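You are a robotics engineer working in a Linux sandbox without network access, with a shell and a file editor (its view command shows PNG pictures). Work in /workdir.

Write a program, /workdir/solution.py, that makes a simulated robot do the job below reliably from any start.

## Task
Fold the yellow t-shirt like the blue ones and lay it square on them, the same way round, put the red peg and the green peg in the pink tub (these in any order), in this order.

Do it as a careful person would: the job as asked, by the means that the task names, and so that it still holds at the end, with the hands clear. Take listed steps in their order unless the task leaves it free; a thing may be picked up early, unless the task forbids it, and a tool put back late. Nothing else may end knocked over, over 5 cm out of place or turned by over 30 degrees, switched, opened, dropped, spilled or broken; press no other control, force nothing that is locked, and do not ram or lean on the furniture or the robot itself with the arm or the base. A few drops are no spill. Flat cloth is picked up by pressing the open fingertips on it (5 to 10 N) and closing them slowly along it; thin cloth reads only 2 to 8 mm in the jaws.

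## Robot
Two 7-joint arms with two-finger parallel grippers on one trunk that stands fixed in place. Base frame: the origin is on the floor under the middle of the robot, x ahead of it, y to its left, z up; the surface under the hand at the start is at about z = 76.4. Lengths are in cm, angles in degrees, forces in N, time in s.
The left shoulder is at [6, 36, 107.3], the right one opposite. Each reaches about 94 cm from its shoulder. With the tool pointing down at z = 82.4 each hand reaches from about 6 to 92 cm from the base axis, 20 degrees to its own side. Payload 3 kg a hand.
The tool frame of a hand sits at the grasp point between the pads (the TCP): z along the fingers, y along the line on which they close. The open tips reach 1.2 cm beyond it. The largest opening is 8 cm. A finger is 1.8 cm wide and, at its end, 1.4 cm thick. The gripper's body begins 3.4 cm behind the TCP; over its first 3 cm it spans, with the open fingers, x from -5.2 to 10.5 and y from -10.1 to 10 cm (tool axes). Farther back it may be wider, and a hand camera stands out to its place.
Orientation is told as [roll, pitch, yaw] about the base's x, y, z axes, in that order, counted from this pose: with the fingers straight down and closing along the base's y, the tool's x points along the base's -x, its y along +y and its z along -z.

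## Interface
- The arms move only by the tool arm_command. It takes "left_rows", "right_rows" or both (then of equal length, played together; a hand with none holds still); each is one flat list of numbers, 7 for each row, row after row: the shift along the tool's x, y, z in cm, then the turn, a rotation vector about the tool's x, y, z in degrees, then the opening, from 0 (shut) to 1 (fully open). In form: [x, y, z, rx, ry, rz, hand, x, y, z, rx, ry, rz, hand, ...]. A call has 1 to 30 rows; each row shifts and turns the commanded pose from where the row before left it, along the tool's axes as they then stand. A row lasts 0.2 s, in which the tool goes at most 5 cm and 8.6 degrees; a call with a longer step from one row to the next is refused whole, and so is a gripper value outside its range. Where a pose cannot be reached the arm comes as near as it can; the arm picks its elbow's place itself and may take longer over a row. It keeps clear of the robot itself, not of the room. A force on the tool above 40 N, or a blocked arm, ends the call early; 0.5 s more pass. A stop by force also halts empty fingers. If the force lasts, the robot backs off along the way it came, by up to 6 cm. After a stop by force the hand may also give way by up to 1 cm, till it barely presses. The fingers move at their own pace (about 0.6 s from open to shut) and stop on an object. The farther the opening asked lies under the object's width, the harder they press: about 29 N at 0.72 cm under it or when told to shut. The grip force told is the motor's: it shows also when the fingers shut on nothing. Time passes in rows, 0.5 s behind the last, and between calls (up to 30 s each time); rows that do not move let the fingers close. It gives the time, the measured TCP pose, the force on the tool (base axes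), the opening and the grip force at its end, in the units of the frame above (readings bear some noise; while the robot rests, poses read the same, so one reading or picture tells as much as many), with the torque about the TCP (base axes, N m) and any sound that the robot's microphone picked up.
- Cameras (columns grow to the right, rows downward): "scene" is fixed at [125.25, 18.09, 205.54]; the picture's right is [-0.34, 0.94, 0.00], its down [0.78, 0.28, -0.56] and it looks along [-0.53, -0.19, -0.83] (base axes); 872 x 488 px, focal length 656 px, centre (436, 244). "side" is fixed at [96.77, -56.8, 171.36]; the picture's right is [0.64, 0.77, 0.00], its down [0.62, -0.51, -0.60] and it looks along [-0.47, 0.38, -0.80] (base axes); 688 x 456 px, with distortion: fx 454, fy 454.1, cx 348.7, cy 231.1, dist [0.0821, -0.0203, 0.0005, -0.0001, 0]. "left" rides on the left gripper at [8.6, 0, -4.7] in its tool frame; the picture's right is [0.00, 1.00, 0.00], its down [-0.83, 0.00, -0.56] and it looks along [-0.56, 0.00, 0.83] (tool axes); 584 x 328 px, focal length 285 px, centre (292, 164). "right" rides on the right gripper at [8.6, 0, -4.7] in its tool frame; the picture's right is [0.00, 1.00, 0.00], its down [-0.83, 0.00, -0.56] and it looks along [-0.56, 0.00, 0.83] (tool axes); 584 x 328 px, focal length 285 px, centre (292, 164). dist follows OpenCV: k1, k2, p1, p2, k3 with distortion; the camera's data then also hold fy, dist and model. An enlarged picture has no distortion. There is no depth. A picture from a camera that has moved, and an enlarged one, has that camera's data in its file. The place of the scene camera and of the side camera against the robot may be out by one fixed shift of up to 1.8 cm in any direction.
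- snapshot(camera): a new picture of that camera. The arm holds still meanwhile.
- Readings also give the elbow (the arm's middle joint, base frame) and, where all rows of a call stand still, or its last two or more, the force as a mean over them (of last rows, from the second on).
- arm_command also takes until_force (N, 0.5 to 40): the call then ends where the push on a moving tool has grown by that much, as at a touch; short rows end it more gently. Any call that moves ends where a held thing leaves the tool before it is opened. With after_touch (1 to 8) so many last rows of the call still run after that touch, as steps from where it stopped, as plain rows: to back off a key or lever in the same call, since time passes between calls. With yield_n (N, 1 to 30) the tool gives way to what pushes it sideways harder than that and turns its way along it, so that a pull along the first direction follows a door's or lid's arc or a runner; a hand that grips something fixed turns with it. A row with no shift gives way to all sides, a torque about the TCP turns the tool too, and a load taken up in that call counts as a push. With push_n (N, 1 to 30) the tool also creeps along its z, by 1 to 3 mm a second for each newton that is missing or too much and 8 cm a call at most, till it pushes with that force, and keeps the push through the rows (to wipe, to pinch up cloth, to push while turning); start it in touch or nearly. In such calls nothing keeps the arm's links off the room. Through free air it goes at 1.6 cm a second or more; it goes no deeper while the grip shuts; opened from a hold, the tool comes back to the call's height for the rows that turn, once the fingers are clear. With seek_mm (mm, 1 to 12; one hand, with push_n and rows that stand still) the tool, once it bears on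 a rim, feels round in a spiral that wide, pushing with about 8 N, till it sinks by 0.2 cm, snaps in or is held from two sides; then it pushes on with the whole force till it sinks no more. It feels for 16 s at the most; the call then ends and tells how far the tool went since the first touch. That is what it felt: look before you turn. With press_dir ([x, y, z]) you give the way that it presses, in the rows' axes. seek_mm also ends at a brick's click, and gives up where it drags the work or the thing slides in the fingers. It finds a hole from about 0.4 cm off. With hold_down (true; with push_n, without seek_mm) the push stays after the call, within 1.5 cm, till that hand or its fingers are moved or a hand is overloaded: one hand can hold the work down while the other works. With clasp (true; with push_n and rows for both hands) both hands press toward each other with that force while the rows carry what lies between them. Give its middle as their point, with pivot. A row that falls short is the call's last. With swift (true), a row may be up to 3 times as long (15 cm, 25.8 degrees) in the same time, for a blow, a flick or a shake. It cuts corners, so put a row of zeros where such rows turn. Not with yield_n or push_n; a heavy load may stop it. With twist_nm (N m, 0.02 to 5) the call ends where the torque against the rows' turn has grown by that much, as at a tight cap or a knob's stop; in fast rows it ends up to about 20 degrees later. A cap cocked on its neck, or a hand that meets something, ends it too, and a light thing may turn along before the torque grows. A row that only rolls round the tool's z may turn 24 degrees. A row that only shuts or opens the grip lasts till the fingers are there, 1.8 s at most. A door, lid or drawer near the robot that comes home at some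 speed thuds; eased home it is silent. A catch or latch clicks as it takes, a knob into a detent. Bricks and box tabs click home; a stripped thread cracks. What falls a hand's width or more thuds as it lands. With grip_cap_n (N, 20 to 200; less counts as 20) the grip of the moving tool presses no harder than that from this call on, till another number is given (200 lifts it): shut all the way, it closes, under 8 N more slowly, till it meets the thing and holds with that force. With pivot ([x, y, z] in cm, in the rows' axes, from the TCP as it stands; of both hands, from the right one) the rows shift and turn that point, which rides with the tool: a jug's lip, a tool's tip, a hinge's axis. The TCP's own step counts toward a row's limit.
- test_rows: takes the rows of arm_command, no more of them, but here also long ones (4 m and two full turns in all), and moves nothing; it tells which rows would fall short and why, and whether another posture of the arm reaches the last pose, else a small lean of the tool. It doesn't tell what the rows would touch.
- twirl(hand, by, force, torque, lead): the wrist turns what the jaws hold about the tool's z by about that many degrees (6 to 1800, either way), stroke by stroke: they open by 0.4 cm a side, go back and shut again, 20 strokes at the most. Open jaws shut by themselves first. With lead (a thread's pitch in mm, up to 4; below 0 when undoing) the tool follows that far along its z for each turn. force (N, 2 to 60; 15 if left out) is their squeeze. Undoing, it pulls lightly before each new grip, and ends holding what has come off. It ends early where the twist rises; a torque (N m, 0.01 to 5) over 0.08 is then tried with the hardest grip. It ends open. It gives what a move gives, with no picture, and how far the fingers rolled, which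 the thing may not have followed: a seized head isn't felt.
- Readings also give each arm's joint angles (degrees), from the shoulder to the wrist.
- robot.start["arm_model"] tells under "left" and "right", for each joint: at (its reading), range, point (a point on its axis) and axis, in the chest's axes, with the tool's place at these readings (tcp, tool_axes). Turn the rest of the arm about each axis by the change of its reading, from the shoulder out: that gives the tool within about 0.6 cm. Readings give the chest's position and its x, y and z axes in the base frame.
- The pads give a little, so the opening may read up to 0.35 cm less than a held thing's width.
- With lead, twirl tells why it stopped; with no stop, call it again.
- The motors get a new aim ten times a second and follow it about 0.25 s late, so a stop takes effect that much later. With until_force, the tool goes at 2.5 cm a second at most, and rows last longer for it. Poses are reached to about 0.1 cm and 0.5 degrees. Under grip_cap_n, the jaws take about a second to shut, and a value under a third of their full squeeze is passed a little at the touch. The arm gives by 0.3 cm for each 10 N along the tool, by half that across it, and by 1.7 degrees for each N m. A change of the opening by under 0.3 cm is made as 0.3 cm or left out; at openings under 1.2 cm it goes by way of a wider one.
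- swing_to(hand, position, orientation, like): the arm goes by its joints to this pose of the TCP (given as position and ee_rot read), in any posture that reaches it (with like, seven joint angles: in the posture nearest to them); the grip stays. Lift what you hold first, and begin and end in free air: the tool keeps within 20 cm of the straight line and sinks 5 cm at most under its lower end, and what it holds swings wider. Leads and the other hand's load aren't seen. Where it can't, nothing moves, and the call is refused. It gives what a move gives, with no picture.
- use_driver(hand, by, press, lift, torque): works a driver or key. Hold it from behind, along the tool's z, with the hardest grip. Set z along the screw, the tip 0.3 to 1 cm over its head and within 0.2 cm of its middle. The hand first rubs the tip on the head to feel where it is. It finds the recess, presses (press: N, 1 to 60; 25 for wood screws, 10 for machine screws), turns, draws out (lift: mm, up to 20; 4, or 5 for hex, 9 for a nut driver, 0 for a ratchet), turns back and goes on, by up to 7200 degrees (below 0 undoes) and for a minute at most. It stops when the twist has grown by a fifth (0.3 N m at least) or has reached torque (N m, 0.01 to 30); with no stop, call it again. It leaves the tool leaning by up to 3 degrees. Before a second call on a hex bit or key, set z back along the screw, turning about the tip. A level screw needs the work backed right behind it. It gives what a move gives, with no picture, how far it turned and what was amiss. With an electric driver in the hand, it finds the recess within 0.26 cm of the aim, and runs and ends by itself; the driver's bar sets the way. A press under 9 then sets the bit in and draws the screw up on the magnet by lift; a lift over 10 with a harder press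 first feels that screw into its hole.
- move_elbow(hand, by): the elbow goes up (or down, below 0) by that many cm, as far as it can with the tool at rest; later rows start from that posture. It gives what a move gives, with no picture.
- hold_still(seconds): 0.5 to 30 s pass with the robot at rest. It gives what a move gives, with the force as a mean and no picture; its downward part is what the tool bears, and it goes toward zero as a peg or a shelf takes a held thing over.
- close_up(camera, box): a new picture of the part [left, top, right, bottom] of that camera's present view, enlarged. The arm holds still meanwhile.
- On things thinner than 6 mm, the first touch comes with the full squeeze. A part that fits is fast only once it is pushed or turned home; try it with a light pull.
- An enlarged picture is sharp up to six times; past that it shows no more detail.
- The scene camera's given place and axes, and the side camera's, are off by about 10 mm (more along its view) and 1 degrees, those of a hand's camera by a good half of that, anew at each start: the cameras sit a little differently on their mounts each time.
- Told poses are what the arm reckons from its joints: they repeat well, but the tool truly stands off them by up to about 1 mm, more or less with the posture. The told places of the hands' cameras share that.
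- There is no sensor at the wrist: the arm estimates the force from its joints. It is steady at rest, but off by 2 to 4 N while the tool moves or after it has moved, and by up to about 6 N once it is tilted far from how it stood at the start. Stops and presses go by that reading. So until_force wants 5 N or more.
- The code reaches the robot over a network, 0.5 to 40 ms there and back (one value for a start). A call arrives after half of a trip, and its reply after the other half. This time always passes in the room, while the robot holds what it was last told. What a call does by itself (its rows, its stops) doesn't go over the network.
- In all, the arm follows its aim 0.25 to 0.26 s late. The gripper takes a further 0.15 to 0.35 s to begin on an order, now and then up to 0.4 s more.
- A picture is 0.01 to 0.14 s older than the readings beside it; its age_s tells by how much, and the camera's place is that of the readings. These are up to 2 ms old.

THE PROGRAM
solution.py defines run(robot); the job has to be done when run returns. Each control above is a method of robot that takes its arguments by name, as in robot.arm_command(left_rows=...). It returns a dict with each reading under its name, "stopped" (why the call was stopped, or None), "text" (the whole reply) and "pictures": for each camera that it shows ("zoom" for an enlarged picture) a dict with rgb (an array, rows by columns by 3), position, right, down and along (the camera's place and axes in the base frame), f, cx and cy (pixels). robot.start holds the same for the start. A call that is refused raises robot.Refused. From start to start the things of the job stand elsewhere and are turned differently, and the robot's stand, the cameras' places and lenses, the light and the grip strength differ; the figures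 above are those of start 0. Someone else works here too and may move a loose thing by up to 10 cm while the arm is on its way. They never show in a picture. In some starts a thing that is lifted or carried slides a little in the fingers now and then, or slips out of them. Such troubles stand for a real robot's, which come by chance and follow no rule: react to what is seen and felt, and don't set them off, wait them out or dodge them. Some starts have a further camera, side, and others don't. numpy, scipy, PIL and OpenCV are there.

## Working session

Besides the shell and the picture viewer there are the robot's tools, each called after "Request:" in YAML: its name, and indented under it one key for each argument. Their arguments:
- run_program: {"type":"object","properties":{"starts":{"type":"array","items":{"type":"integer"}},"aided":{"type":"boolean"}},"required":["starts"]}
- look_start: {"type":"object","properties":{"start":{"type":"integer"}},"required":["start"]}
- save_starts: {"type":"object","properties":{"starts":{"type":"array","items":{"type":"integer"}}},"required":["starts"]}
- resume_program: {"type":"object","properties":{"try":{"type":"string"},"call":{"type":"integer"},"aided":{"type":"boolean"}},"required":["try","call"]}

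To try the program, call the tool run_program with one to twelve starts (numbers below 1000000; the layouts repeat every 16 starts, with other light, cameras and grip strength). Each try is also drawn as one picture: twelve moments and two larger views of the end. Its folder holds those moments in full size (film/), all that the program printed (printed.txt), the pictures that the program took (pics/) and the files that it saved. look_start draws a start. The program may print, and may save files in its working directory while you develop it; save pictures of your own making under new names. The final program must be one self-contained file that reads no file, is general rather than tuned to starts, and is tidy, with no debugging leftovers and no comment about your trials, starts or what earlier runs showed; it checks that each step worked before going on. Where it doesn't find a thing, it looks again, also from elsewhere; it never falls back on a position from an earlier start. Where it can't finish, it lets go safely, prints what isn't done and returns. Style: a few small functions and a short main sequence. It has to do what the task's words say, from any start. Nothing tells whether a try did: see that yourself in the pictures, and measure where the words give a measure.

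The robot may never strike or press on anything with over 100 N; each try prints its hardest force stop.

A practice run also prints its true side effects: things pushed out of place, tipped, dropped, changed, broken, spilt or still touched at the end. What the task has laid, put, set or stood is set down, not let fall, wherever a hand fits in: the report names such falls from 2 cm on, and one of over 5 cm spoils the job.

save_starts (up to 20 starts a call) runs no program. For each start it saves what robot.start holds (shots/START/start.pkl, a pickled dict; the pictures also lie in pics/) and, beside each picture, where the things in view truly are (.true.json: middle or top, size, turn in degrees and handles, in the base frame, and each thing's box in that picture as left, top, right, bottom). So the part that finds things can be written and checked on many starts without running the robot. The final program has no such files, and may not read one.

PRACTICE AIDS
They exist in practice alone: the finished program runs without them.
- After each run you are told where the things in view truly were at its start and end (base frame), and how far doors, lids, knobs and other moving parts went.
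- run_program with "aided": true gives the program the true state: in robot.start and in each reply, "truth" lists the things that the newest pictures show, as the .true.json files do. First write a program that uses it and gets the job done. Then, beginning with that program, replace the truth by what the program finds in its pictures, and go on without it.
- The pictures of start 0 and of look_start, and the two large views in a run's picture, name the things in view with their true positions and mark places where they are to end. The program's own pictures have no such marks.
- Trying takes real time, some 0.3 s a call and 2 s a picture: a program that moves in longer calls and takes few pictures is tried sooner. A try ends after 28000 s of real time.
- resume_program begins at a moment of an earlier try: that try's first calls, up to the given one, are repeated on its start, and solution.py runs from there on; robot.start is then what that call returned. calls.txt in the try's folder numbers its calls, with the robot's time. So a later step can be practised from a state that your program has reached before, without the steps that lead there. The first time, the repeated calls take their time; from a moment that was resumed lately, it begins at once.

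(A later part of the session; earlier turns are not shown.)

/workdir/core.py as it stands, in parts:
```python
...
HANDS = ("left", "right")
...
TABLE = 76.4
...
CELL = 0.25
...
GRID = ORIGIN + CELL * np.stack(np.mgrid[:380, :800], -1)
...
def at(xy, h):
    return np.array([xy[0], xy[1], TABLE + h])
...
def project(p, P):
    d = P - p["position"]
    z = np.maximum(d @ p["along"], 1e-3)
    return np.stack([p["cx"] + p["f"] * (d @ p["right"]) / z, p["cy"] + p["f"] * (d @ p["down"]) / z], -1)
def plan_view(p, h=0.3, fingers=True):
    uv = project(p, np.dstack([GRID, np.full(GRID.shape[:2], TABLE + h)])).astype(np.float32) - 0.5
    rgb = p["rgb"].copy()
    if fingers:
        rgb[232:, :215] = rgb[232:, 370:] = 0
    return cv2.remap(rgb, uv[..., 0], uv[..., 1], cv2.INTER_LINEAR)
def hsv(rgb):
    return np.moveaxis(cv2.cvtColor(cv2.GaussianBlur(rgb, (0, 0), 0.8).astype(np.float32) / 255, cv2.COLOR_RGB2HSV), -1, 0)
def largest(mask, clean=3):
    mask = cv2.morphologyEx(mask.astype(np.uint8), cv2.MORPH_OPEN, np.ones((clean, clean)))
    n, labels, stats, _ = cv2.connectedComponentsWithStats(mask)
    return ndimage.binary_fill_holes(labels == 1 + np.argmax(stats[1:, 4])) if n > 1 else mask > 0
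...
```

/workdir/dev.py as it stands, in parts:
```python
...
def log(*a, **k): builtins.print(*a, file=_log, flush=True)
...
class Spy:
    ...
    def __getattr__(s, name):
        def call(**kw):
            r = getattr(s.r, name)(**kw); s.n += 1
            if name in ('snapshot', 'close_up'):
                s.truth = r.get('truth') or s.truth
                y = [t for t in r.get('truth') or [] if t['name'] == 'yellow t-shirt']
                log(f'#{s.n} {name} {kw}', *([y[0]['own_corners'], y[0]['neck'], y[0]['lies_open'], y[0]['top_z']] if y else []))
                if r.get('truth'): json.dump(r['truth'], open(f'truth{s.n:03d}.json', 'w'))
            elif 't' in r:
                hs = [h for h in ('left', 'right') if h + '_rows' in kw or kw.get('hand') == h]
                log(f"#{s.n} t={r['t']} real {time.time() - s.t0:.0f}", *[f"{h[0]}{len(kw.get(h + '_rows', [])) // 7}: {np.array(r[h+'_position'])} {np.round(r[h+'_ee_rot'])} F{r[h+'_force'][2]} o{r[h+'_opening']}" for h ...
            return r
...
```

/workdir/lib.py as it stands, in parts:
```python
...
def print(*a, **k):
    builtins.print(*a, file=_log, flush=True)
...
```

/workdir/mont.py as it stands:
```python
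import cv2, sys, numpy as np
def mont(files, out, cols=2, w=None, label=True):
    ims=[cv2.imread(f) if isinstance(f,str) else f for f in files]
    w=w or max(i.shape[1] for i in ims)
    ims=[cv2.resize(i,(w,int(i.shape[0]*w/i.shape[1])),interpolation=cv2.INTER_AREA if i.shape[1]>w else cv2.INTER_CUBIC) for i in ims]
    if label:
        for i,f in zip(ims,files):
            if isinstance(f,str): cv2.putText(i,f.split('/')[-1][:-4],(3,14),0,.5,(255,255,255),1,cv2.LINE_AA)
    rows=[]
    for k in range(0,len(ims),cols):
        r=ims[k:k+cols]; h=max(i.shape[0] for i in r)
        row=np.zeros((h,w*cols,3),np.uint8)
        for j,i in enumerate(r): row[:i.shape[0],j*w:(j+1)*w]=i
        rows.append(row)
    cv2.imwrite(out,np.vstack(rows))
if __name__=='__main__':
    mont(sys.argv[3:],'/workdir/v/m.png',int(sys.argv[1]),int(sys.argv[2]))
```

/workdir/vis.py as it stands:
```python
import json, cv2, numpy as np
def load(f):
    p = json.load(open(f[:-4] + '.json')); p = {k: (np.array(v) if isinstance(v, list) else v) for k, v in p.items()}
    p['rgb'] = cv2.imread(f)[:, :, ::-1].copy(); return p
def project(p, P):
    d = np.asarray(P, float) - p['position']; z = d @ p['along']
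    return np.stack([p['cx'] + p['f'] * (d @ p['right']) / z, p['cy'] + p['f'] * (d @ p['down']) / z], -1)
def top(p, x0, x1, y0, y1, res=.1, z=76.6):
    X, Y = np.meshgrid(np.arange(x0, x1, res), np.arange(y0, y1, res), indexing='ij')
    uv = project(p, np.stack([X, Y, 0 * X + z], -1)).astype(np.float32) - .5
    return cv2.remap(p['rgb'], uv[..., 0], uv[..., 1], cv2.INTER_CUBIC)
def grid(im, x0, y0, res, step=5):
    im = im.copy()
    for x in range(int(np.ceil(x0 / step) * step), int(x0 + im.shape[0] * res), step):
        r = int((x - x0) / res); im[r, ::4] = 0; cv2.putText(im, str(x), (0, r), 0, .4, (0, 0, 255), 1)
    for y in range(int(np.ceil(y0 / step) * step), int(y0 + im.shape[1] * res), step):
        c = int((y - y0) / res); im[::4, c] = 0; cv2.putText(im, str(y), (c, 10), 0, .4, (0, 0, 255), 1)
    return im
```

View /workdir/v/m.png

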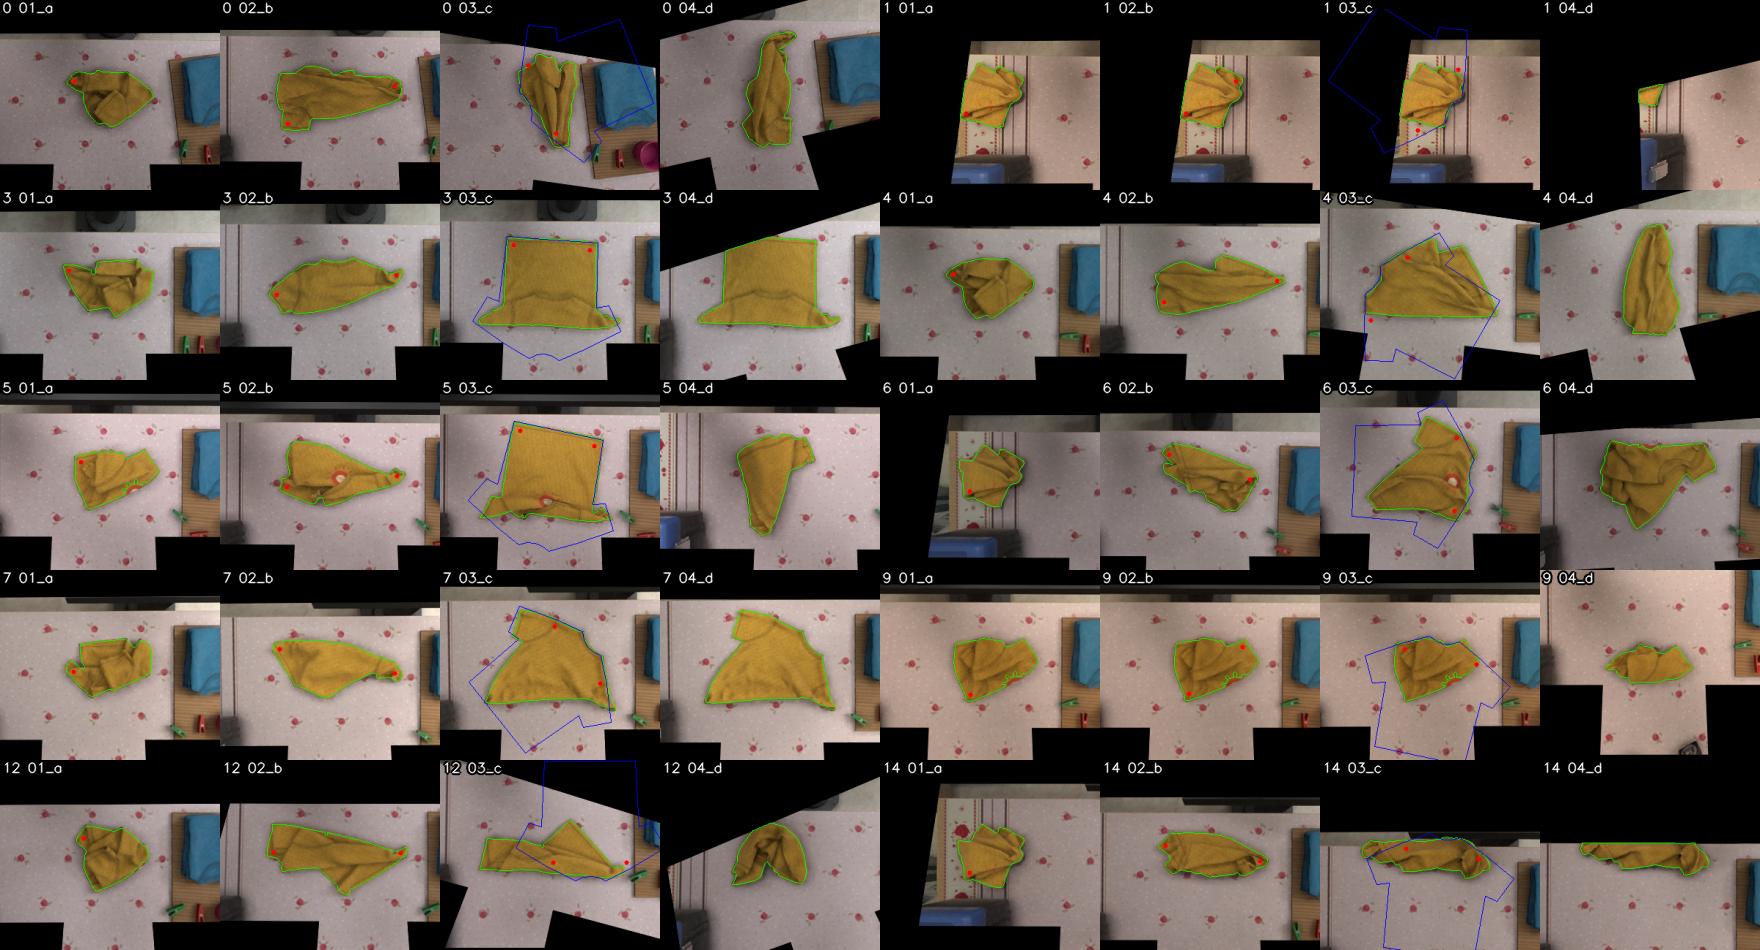

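```bash
cd /workdir; python3 - <<'E'
import glob,re
for d in sorted(glob.glob('runs/005_*')):
    L=open(d+'/log.txt').read().split('\n'); out=[]
    for i,l in enumerate(L):
        if 'push_n' in l or l.startswith('#14 '):
            f=lambda l:re.findall(r'([lr])\d+: \[\s*\S+\s+\S+\s+(\S+?)\s*\].*?F(\S+) o(\S+)',l)
            dt=float(re.search(r't=(\S+)',l).group(1))-float(re.search(r't=(\S+)',L[i-1]).group(1))
            out.append(f'[{dt:.1f}s '+' '.join(f'{a[0]} z{a[1]} F{a[2]} o{a[3]}>{b[3]}' for a,b in zip(f(l),f(L[i+1])))+']')
    print(d[-7:],*out)
E
grep -h 'out of reach' runs/005_start4/log.txt | head -1 | cut -c100-600
```

```text
_start0 [5.6s r z81.1 F1.1 o0.25>0.22] [3.1s r z78.2 F6.9 o0.28>0.28] [3.7s l z78.1 F6.5 o0.22>0.22 r z77.8 F6.9 o0.0>0.0] [6.1s l z77.9 F6.9 o0.74>0.71 r z77.8 F5.3 o0.0>0.0]
_start1 [5.5s r z80.9 F0.9 o0.0>0.0] [1.8s r z78.9 F1.4 o0.0>0.0] [1.9s l z86.8 F1.9 o0.0>0.0 r z87.5 F1.4 o0.0>0.0] [1.8s l z86.1 F2.4 o0.0>0.0 r z84.6 F1.2 o0.0>0.0]
start12 [5.5s r z81. F-0.1 o0.33>0.3] [2.1s r z77.9 F7.4 o0.46>0.43] [6.2s l z78. F6.9 o0.86>0.49 r z77.9 F7.4 o0.23>0.23] [2.5s l z77.6 F7.5 o0.0>0.0 r z78.6 F6.0 o0.86>0.79]
start13 [5.6s r z81.1 F-0.1 o0.03>0.03] [1.8s r z77.9 F-0.3 o0.0>0.0] [1.7s l z92.8 F0.7 o0.0>0.0 r z97.4 F0.0 o0.0>0.0] [1.8s l z92.1 F0.6 o0.0>0.0 r z98. F0.4 o0.0>0.0]
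start14 [5.6s r z81.2 F1.0 o0.03>0.0] [3.0s r z77.8 F6.0 o0.22>0.19] [3.0s l z77.9 F6.5 o0.61>0.58 r z78.2 F5.7 o0.19>0.19] [2.0s l z89.4 F0.8 o0.0>0.0 r z94.2 F0.8 o0.0>0.0]
_start2 [5.5s r z80.9 F-1.0 o0.02>0.02] [1.7s r z78.1 F0.1 o0.0>0.0] [2.0s l z85.8 F-0.3 o0.0>0.0 r z86.5 F-1.4 o0.0>0.0] [1.9s l z86.4 F-0.3 o0.0>0.0 r z90.9 F8.0 o0.0>0.0]
_start3 [5.6s r z80.9 F0.2 o0.69>0.66] [2.9s r z78. F7.7 o0.33>0.33] [2.7s l z78. F7.1 o0.45>0.45 r z77.9 F6.3 o0.3>0.3] [2.9s l z77.8 F8.9 o0.0>0.0 r z77.9 F5.0 o0.0>0.0]
_start4 [5.5s r z81.1 F2.1 o0.26>0.25] [2.3s r z78.4 F6.3 o0.3>0.25] [6.2s l z78. F7.0 o0.37>0.36 r z78. F7.1 o0.28>0.28] [3.5s l z77.9 F6.5 o0.33>0.25 r z77.6 F0.7 o0.0>0.0]
_start5 [1.1s r z80.8 F-0.2 o0.21>0.19] [2.3s r z78. F7.7 o0.42>0.42] [6.1s l z78. F7.1 o0.76>0.46 r z78. F6.9 o0.32>0.32] [2.5s l z77.9 F7.3 o0.0>0.0 r z77.9 F6.8 o0.21>0.21]
_start6 [5.5s r z81.1 F2.0 o0.0>0.0] [2.6s r z78.7 F7.6 o0.34>0.34] [6.2s l z78.2 F7.0 o0.68>0.65 r z78. F5.7 o0.17>0.17] [2.5s l z77.9 F7.2 o0.24>0.2 r z78.7 F7.5 o0.41>0.37]
_start7 [5.6s r z80.9 F1.8 o0.62>0.62] [6.1s r z78.2 F7.1 o0.35>0.34] [4.1s l z78.1 F7.1 o0.39>0.39 r z78.3 F5.6 o0.2>0.2] [1.7s l z85.8 F-0.1 o0.0>0.0 r z89.4 F2.2 o0.0>0.0]
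_start9 [5.5s r z80.9 F1.3 o0.3>0.3] [6.1s r z78. F6.9 o0.0>0.0] [1.7s l z83. F0.0 o0.0>0.0 r z82.2 F1.9 o0.0>0.0] [2.7s l z78. F7.8 o0.57>0.57 r z78.1 F6.3 o0.43>0.43]
 0.] F0.4 o8.0   right hand out of reach, approached as far as the arm can: row 10 (row 10: the arm is stretched; short by 0.6 cm and 1.0 degrees) left joints allow a turn about the tool's z of: [180.0, -160.0] right joints allow a turn about the tool's z of: [80.0, -250.0]
```

```bash
cd /workdir; sed -i "s/if ':' not in l\[:24\] or 'sound' in l or 'short' in l/if (':' not in l[:24] or 'sound' in l or 'short' in l) and 'joints allow' not in l/" dev.py; g() { grep -E "^#($2) " runs/005_start$1/log.txt | sed 's/\(left\|right\) joints allow[^]]*]//g' | cut -c1-420; }; g 7 '37'; g 9 '27';  g 14 '37'; g 3 '37|38'; g 1 27; grep match runs/005_start3/log.txt;  grep -h -o 'hand [a-z, ]*: row [0-9]* ([^)]*)' runs/005*/log.txt | sed 's/[0-9.]\+/N/g' | sort | uniq -c; sed -n 34,40p runs/005_start3/calls.txt
```

```text
#37 t=81.5 real 616 l19: [ 48.5 -21.5  87.6] [  -0.    0. -134.] F0.8 o3.65 r19: [ 30.5 -39.5  90.2] [ 1.  2. 35.] F3.0 o3.58   right hand out of reach, approached as far as the arm can: row 16 (row 16: the arm would meet the other arm; short by 1.1 cm and 1.0 degrees)  
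#27 t=61.5 real 383 l13: [37.  14.1 84.4] [ -0.  -0. -21.] F0.3 o3.59 r13: [52.8 -4.3 83. ] [  0.   0. -34.] F1.4 o3.65   left hand out of reach, approached as far as the arm can: row 12 (row 12: the arm would meet the other arm; short by 1.3 cm and 0.0 degrees)  
#37 t=69.2 real 478 l14: [ 27.4 -17.6  90.5] [  0.   0. -82.] F2.0 o3.58 r14: [ 26.3 -47.5  95.2] [ 3.  4. 66.] F1.1 o3.62   right hand out of reach, approached as far as the arm can: row 10 (row 10: the arm would meet the robot's body; short by 1.6 cm and 3.0 degrees)  
#37 t=78.8 real 664 l14: [42.9  2.1 79.5] [  0.   0. -94.] F1.0 o3.57 r14: [ 40.9 -24.   79.7] [ 0.  0. 86.] F-0.9 o3.63    
#38 t=81.7 real 688 l4: [42.9  2.  77.8] [  0.   0. -94.] F8.9 o0.0 r4: [ 41.  -24.   77.9] [ 0.  0. 86.] F5.0 o0.0 {'push_n': 7}   
#27 t=59.2 real 195 l24: [ 34.8 -39.5  88. ] [ -0.  -0. -60.] F3.5 o3.62 r24: [ 46.  -59.3  88.5] [ -1.   1. -52.] F1.1 o3.65   left hand out of reach, approached as far as the arm can: row 21 (row 21: the arm is stretched; short by 1.0 cm and 1.0 degrees)  
match (0.678556501865387, array([37.7, -7. ]), 172) (0.8529338836669922, array([ 80. , -13.6]), 356)
     26 hand out of reach, approached as far as the arm can: row N (row N: the arm is stretched; short by N cm and N degrees)
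      5 hand out of reach, approached as far as the arm can: row N (row N: the arm would meet the other arm; short by N cm and N degrees)
      3 hand out of reach, approached as far as the arm can: row N (row N: the arm would meet the robot's body; short by N cm and N degrees)
34 70.6 s arm_command
35 74.3 s arm_command
36 74.3 s snapshot
37 78.8 s arm_command
38 81.7 s arm_command
39 86.0 s arm_command
40 86.0 s snapshot
```

```bash
cd /workdir; ls runs/005_start7/film runs/005_start9/film | tr '\n' ' '; python3 mont.py 2 700 $(ls runs/005_start7/film/09*) $(ls runs/005_start9/film/07*) $(ls runs/005_start5/pics/*scene.png | tail -2)
```

```text
runs/005_start7/film: 00_0s.png 01_9s.png 02_20s.png 03_27s.png 04_42s.png 05_50s.png 06_67s.png 07_67s.png 08_81s.png 09_88s.png 10_94s.png 11_94s.png  runs/005_start9/film: 00_0s.png 01_11s.png 02_16s.png 03_28s.png 04_43s.png 05_51s.png 06_62s.png 07_67s.png 08_72s.png 09_88s.png 10_88s.png 11_98s.png 
```

View /workdir/v/m.png

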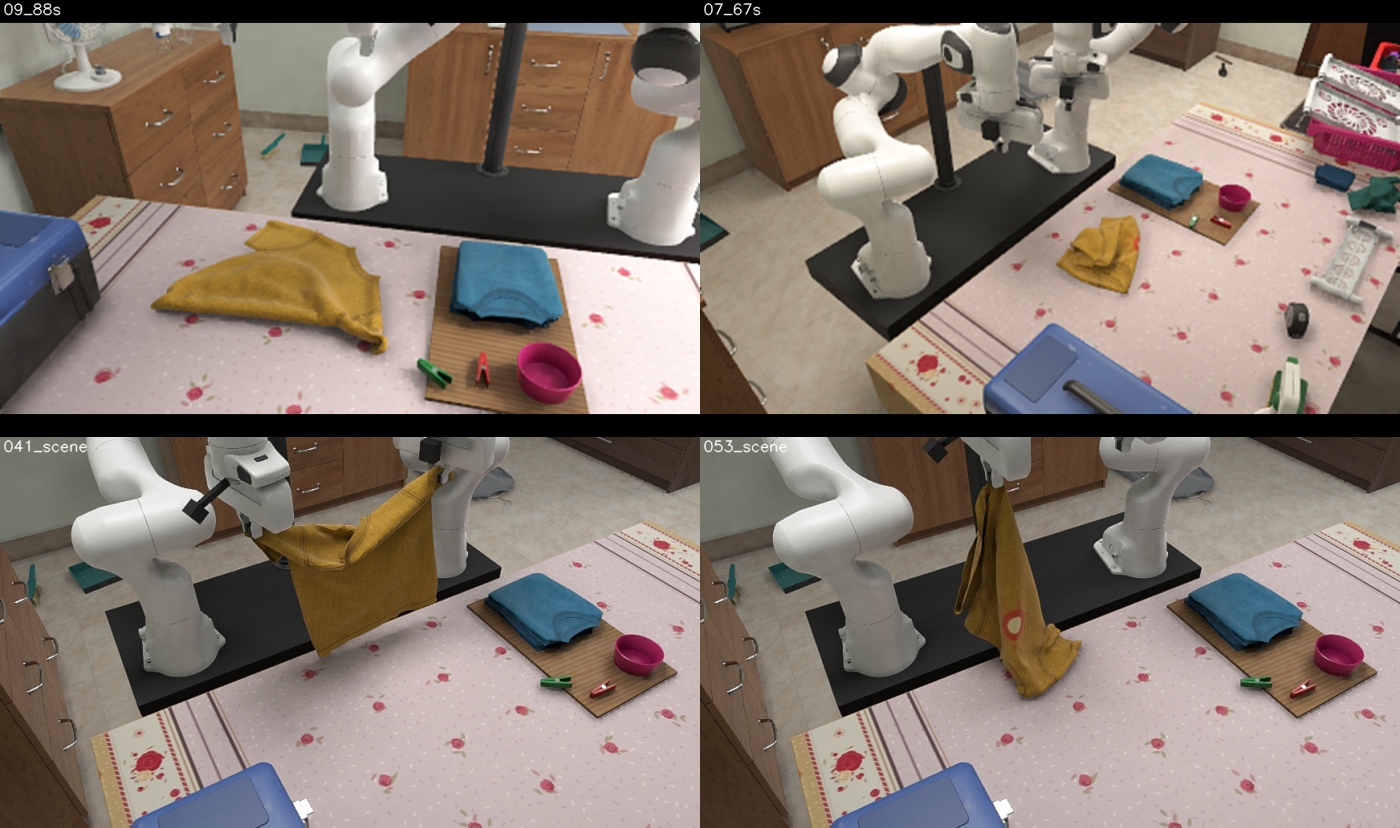

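```bash
cd /workdir; cat >> core.py <<'E'

def corrected(p, mount):
    B = np.column_stack([p["right"], p["down"], p["along"]])
    C = B @ Rotation.from_rotvec(mount[3:], degrees=True).as_matrix()
    return {**p, "position": p["position"] + B @ mount[:3], "right": C[:, 0], "down": C[:, 1], "along": C[:, 2]}
def on_plane(p, uv, h=0.0):
    uv = np.asarray(uv, float)
    ray = p["along"] + (uv[..., :1] - p["cx"]) / p["f"] * p["right"] + (uv[..., 1:] - p["cy"]) / p["f"] * p["down"]
    return (p["position"] + ray * (TABLE + h - p["position"][2]) / ray[..., 2:])[..., :2]
def pattern(p):
    rgb = plan_view(p, 0)
    grey = np.log(rgb[..., 1].astype(np.float32) + 8)
    h, s, v = hsv(rgb)
    cloth = cv2.morphologyEx(((s < 0.33) & (v > 0.25)).astype(np.uint8), cv2.MORPH_CLOSE, np.ones((15, 15)))
    fine = cv2.GaussianBlur(grey, (0, 0), 1) - cv2.GaussianBlur(grey, (0, 0), 5)
    return fine, cv2.erode(cloth & (rgb.max(2) > 0), np.ones((19, 19)))
def calibrate(pictures, full=False):
    views, ties = [pattern(p) for p in pictures], []
    for a in range(len(views)):
        for b in range(a):
            both = views[a][1] & views[b][1]
            corners = cv2.goodFeaturesToTrack(views[a][0], 70, 0.003, 12, mask=both)
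            for c, r in ([] if corners is None else corners[:, 0].astype(int)):
                window = views[b][0][max(r - 21, 0):r + 22, max(c - 21, 0):c + 22]
                if window.shape != (43, 43): continue
                fit = cv2.matchTemplate(window, views[a][0][r - 9:r + 10, c - 9:c + 10], cv2.TM_CCOEFF_NORMED)
                _, score, _, spot = cv2.minMaxLoc(cv2.resize(fit, None, fx=5, fy=5, interpolation=cv2.INTER_CUBIC))
                if score > 0.7:
                    moved = GRID[r, c] + CELL * ((np.array(spot[::-1]) - 2) / 5 - 12)
                    ties.append((a, b, *project(pictures[a], at(GRID[r, c], 0)), *project(pictures[b], at(moved, 0))))
    ties = np.array(ties)
    def misfit(mount):
        ends = np.zeros((2, len(ties), 2))
        for i, p in enumerate(pictures):
            for e in (0, 1):
                mine = ties[:, e] == i
                ends[e, mine] = on_plane(corrected(p, mount), ties[mine, 2 + 2 * e:4 + 2 * e])
        return np.append(ends[0] - ends[1], 0.1 * mount)
    mount = least_squares(misfit, np.zeros(6), loss="soft_l1", f_scale=0.1).x
    mount = least_squares(misfit, mount, loss="cauchy", f_scale=0.1).x
    return (mount, len(ties), np.median(abs(misfit(0 * mount))), np.median(abs(misfit(mount)))) if full else mount
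E
cd v; python3 - <<'E'
import sys; sys.path.insert(0,'/workdir')
from core import *
import vis,time,glob,json
np.set_printoptions(precision=2)
for d in sorted(glob.glob('/workdir/runs/005_*'))[:8]:
    T={t['name']:t for t in json.load(open(d+'/truth002.json'))}
    for h in HANDS:
        P=[vis.load(f) for f in sorted(glob.glob(d+f'/pics/*_{h}.png'))[1:5]]
        t=time.time(); m,n,e0,e1=calibrate(P,True); m2=calibrate(P[1:]); t=time.time()-t
        s=''
        for q in (P[0],corrected(P[0],m)):
            rgb=plan_view(q,4.9); H,S,V=hsv(rgb); M=largest((H>315)&(H<345)&(S>.6))
            if M.sum()>500 and 'peg tub' in T:
                (r,c),rad=cv2.minEnclosingCircle(GRID[M].astype(np.float32)); s+=f" {np.array([r,c])-T['peg tub']['centre'][:2]}"
        print(d[-7:],h,m,n,'%.2f %.2f %.1fs'%(e0,e1,t),m2-m,s)
E
```

```text
_start0 left [-0.38  0.73  0.02 -0.1  -0.68  0.44] 197 1.00 0.04 0.5s [ 0.63 -3.01 29.36 -2.36 -4.5  -0.14] 
_start0 right [-0.21 -0.46 -0.37 -0.3   0.24  0.03] 243 0.15 0.04 0.5s [-0.02 -0.23  1.6  -0.21  0.06  0.08] 
_start1 left [-0.64 -0.24 -0.21  0.12 -0.16  0.43] 166 0.60 0.03 0.5s [  0.8   -3.11  26.2  -12.48  -1.34  -0.02] 
_start1 right [ 0.35 -0.4   0.5  -0.51  0.22 -0.55] 243 0.30 0.03 0.5s [ 0.11 -0.06  1.21  0.02 -0.24  0.32] 
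start12 left [-0.38 -0.29 -0.91  0.38 -0.28 -0.23] 222 0.70 0.05 0.4s [-0.   -0.26  1.99 -0.21  0.03  0.39] 
start12 right [ 0.63  0.49  0.48  1.24  0.35 -0.3 ] 230 0.55 0.03 0.4s [-0.05 -0.21  1.34 -0.15  0.03  0.06] 
start13 left [ 0.05 -0.19 -0.45  0.04  0.33  0.06] 208 0.28 0.03 0.5s [  0.07  -3.    26.59 -11.18  -0.48   0.08] 
start13 right [ 0.47 -0.04  0.94 -0.33 -0.17 -0.26] 255 0.35 0.03 0.6s [-0.03 -0.23  1.52 -0.2  -0.   -0.09] 
start14 left [-0.13  0.92 -0.4   0.31 -0.07 -0.01] 216 0.50 0.05 0.5s [  0.4   -3.87  27.72 -18.81  -0.13   0.46] 
start14 right [-0.01  0.69  1.06  0.17  0.02 -0.43] 261 0.50 0.03 0.5s [-0.02 -0.21  1.31 -0.13  0.05 -0.22] 
_start2 left [ 0.1  -0.3   0.63  0.1  -0.09  1.03] 213 0.20 0.05 0.5s [-0.03 -0.23  2.02 -0.19  0.02  0.15] 
_start2 right [ 0.29  0.01  0.19  0.37 -0.07 -0.06] 250 0.20 0.03 0.5s [-0.01 -0.23  1.93 -0.14 -0.01  0.05] 
_start3 left [ 0.17 -0.37  0.57 -0.25  0.13 -0.08] 232 0.25 0.03 0.4s [ 0.04 -0.07  0.76 -0.02 -0.09  0.09] 
_start3 right [-0.07 -0.46 -0.74  0.23  0.24 -0.02] 244 0.45 0.04 0.5s [ -0.05  -3.85  23.78 -15.14   0.41   0.63] 
_start4 left [ 0.18  0.09  0.06 -0.02  0.2   0.01] 221 0.19 0.03 0.4s [ 0.03 -0.19  1.13 -0.17 -0.07  0.32] 
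_start4 right [ 0.41  0.37  0.5  -0.01  0.32 -0.49] 238 0.60 0.04 0.5s [-0.2  -0.42  2.35 -0.36  0.33 -0.08] 
```

```bash
cd /workdir; python3 - <<'E'
s=open('core.py').read()
old=s[s.index("    def misfit(mount):"):s.index("    mount = least_squares(misfit, np.zeros(6)")]
new='''    def misfit(mount):
        cameras, errors = [corrected(p, mount) for p in pictures], [0.5 * mount]
        for a, b in np.unique(ties[:, :2], axis=0).astype(int):
            pair = ties[(ties[:, 0] == a) & (ties[:, 1] == b)]
            spots = np.insert(on_plane(cameras[a], pair[:, 2:4]), 2, TABLE, axis=1)
            errors.append((project(cameras[b], spots) - pair[:, 4:]).ravel())
        return np.concatenate(errors)
'''
s=s.replace(old,new).replace('f_scale=0.1','f_scale=0.6')
open('core.py','w').write(s)
E
cd v; python3 - <<'E'
import sys; sys.path.insert(0,'/workdir')
from core import *
import vis,time,glob,json
np.set_printoptions(precision=2)
for d in sorted(glob.glob('/workdir/runs/005_*'))[:6]:
    T={t['name']:t for f in glob.glob(d+'/truth00[2-6].json') for t in json.load(open(f))}
    for h in HANDS:
        P=[vis.load(f) for f in sorted(glob.glob(d+f'/pics/*_{h}.png'))[1:5]]
        t=time.time(); m,n,e0,e1=calibrate(P,True); m2=calibrate(P[1:]); t=time.time()-t
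        s=''
        for q in (P[0],corrected(P[0],m)):
            rgb=plan_view(q,.8); H,S,V=hsv(rgb); M=largest(((H>20)&(H<38)&(S>.33)|(S>.4))&(np.linalg.norm(GRID-T['washing board']['centre'][:2],axis=2)<25))
            a=cv2.minAreaRect(GRID[M].astype(np.float32)); s+=f" {np.array(a[0])-T['washing board']['centre'][:2]}{np.array(sorted(a[1]))}"
        print(d[-7:],h,m,'%.2f'%e1,m2-m,s)
E
```

```text
_start0 left [-0.38  0.75  0.04 -0.06 -0.72  0.63] 0.25 [ 0.08 -0.1   1.5   0.11 -0.15  0.44]  [-0.58  1.19][23.85 39.84] [-0.05 -0.07][24.06 40.  ]
_start0 right [-0.2  -0.46 -0.37 -0.29  0.22  0.15] 0.21 [-0.01 -0.13  1.06 -0.1   0.03  0.06]  [-7.18  0.87][21.55 22.93] [-7.41  0.87][22.06 22.98]
_start1 left [-0.66 -0.24 -0.22  0.12 -0.1   0.12] 0.24 [-0.09 -0.07  1.16  0.04  0.23 -0.11]  [ 0.59 -0.11][26.11 39.39] [ 0.13 -0.93][26.06 39.53]
_start1 right [ 0.35 -0.4   0.5  -0.5   0.2  -0.48] 0.20 [ 0.05 -0.    0.98  0.1  -0.13  0.3 ]  [-0.93  0.29][28.42 40.18] [-1.04  0.56][28.31 39.87]
start12 left [-0.37 -0.27 -0.91  0.42 -0.31 -0.15] 0.31 [-0.02 -0.25  1.7  -0.23  0.05  0.22]  [0.83 0.73][23.8  39.78] [ 0.12 -0.25][24.   40.25]
start12 right [ 0.63  0.49  0.48  1.24  0.35 -0.23] 0.23 [-0.08 -0.2   1.06 -0.19  0.08  0.08]  [0.12 0.5 ][28.   37.75] [-0.88  0.87][27.75 37.25]
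start13 left [ 0.05 -0.19 -0.46  0.03  0.32  0.09] 0.20 [ 0.01  0.04 -0.72 -0.02 -0.02  0.09]  [-1.24 -0.64][25.06 36.15] [-1.58 -0.38][25.09 36.32]
start13 right [ 0.46 -0.04  0.95 -0.33 -0.16 -0.24] 0.20 [-0.02 -0.17  0.92 -0.17  0.01 -0.12]  [-8.02  2.53][22.25 22.75] [-7.77  2.03][21.75 22.25]
start14 left [-0.14  0.92 -0.4   0.32 -0.04 -0.08] 0.27 [-0.26 -0.06  0.69  0.01  0.48 -0.1 ]  [-1.62  0.25][24.5  36.75] [-1.   -0.25][24.5 37. ]
start14 right [-0.02  0.68  1.06  0.17  0.04 -0.42] 0.19 [-0.03 -0.19  0.95 -0.16  0.06 -0.07]  [-1.38  1.62][26.75 38.25] [-7.75  2.  ][21.5 22.5]
_start2 left [ 0.09 -0.3   0.65  0.1  -0.08  0.97] 0.29 [-0.02 -0.16  1.51 -0.12  0.02  0.02]  [-7.13 -1.82][18.98 22.93] [-7.96 -1.34][18.76 22.77]
_start2 right [ 0.3   0.01  0.21  0.37 -0.1   0.03] 0.21 [ 0.03 -0.27  1.72 -0.24 -0.08  0.09]  [-7.12  1.88][21.75 22.75] [-7.62  1.88][21.75 22.75]
```

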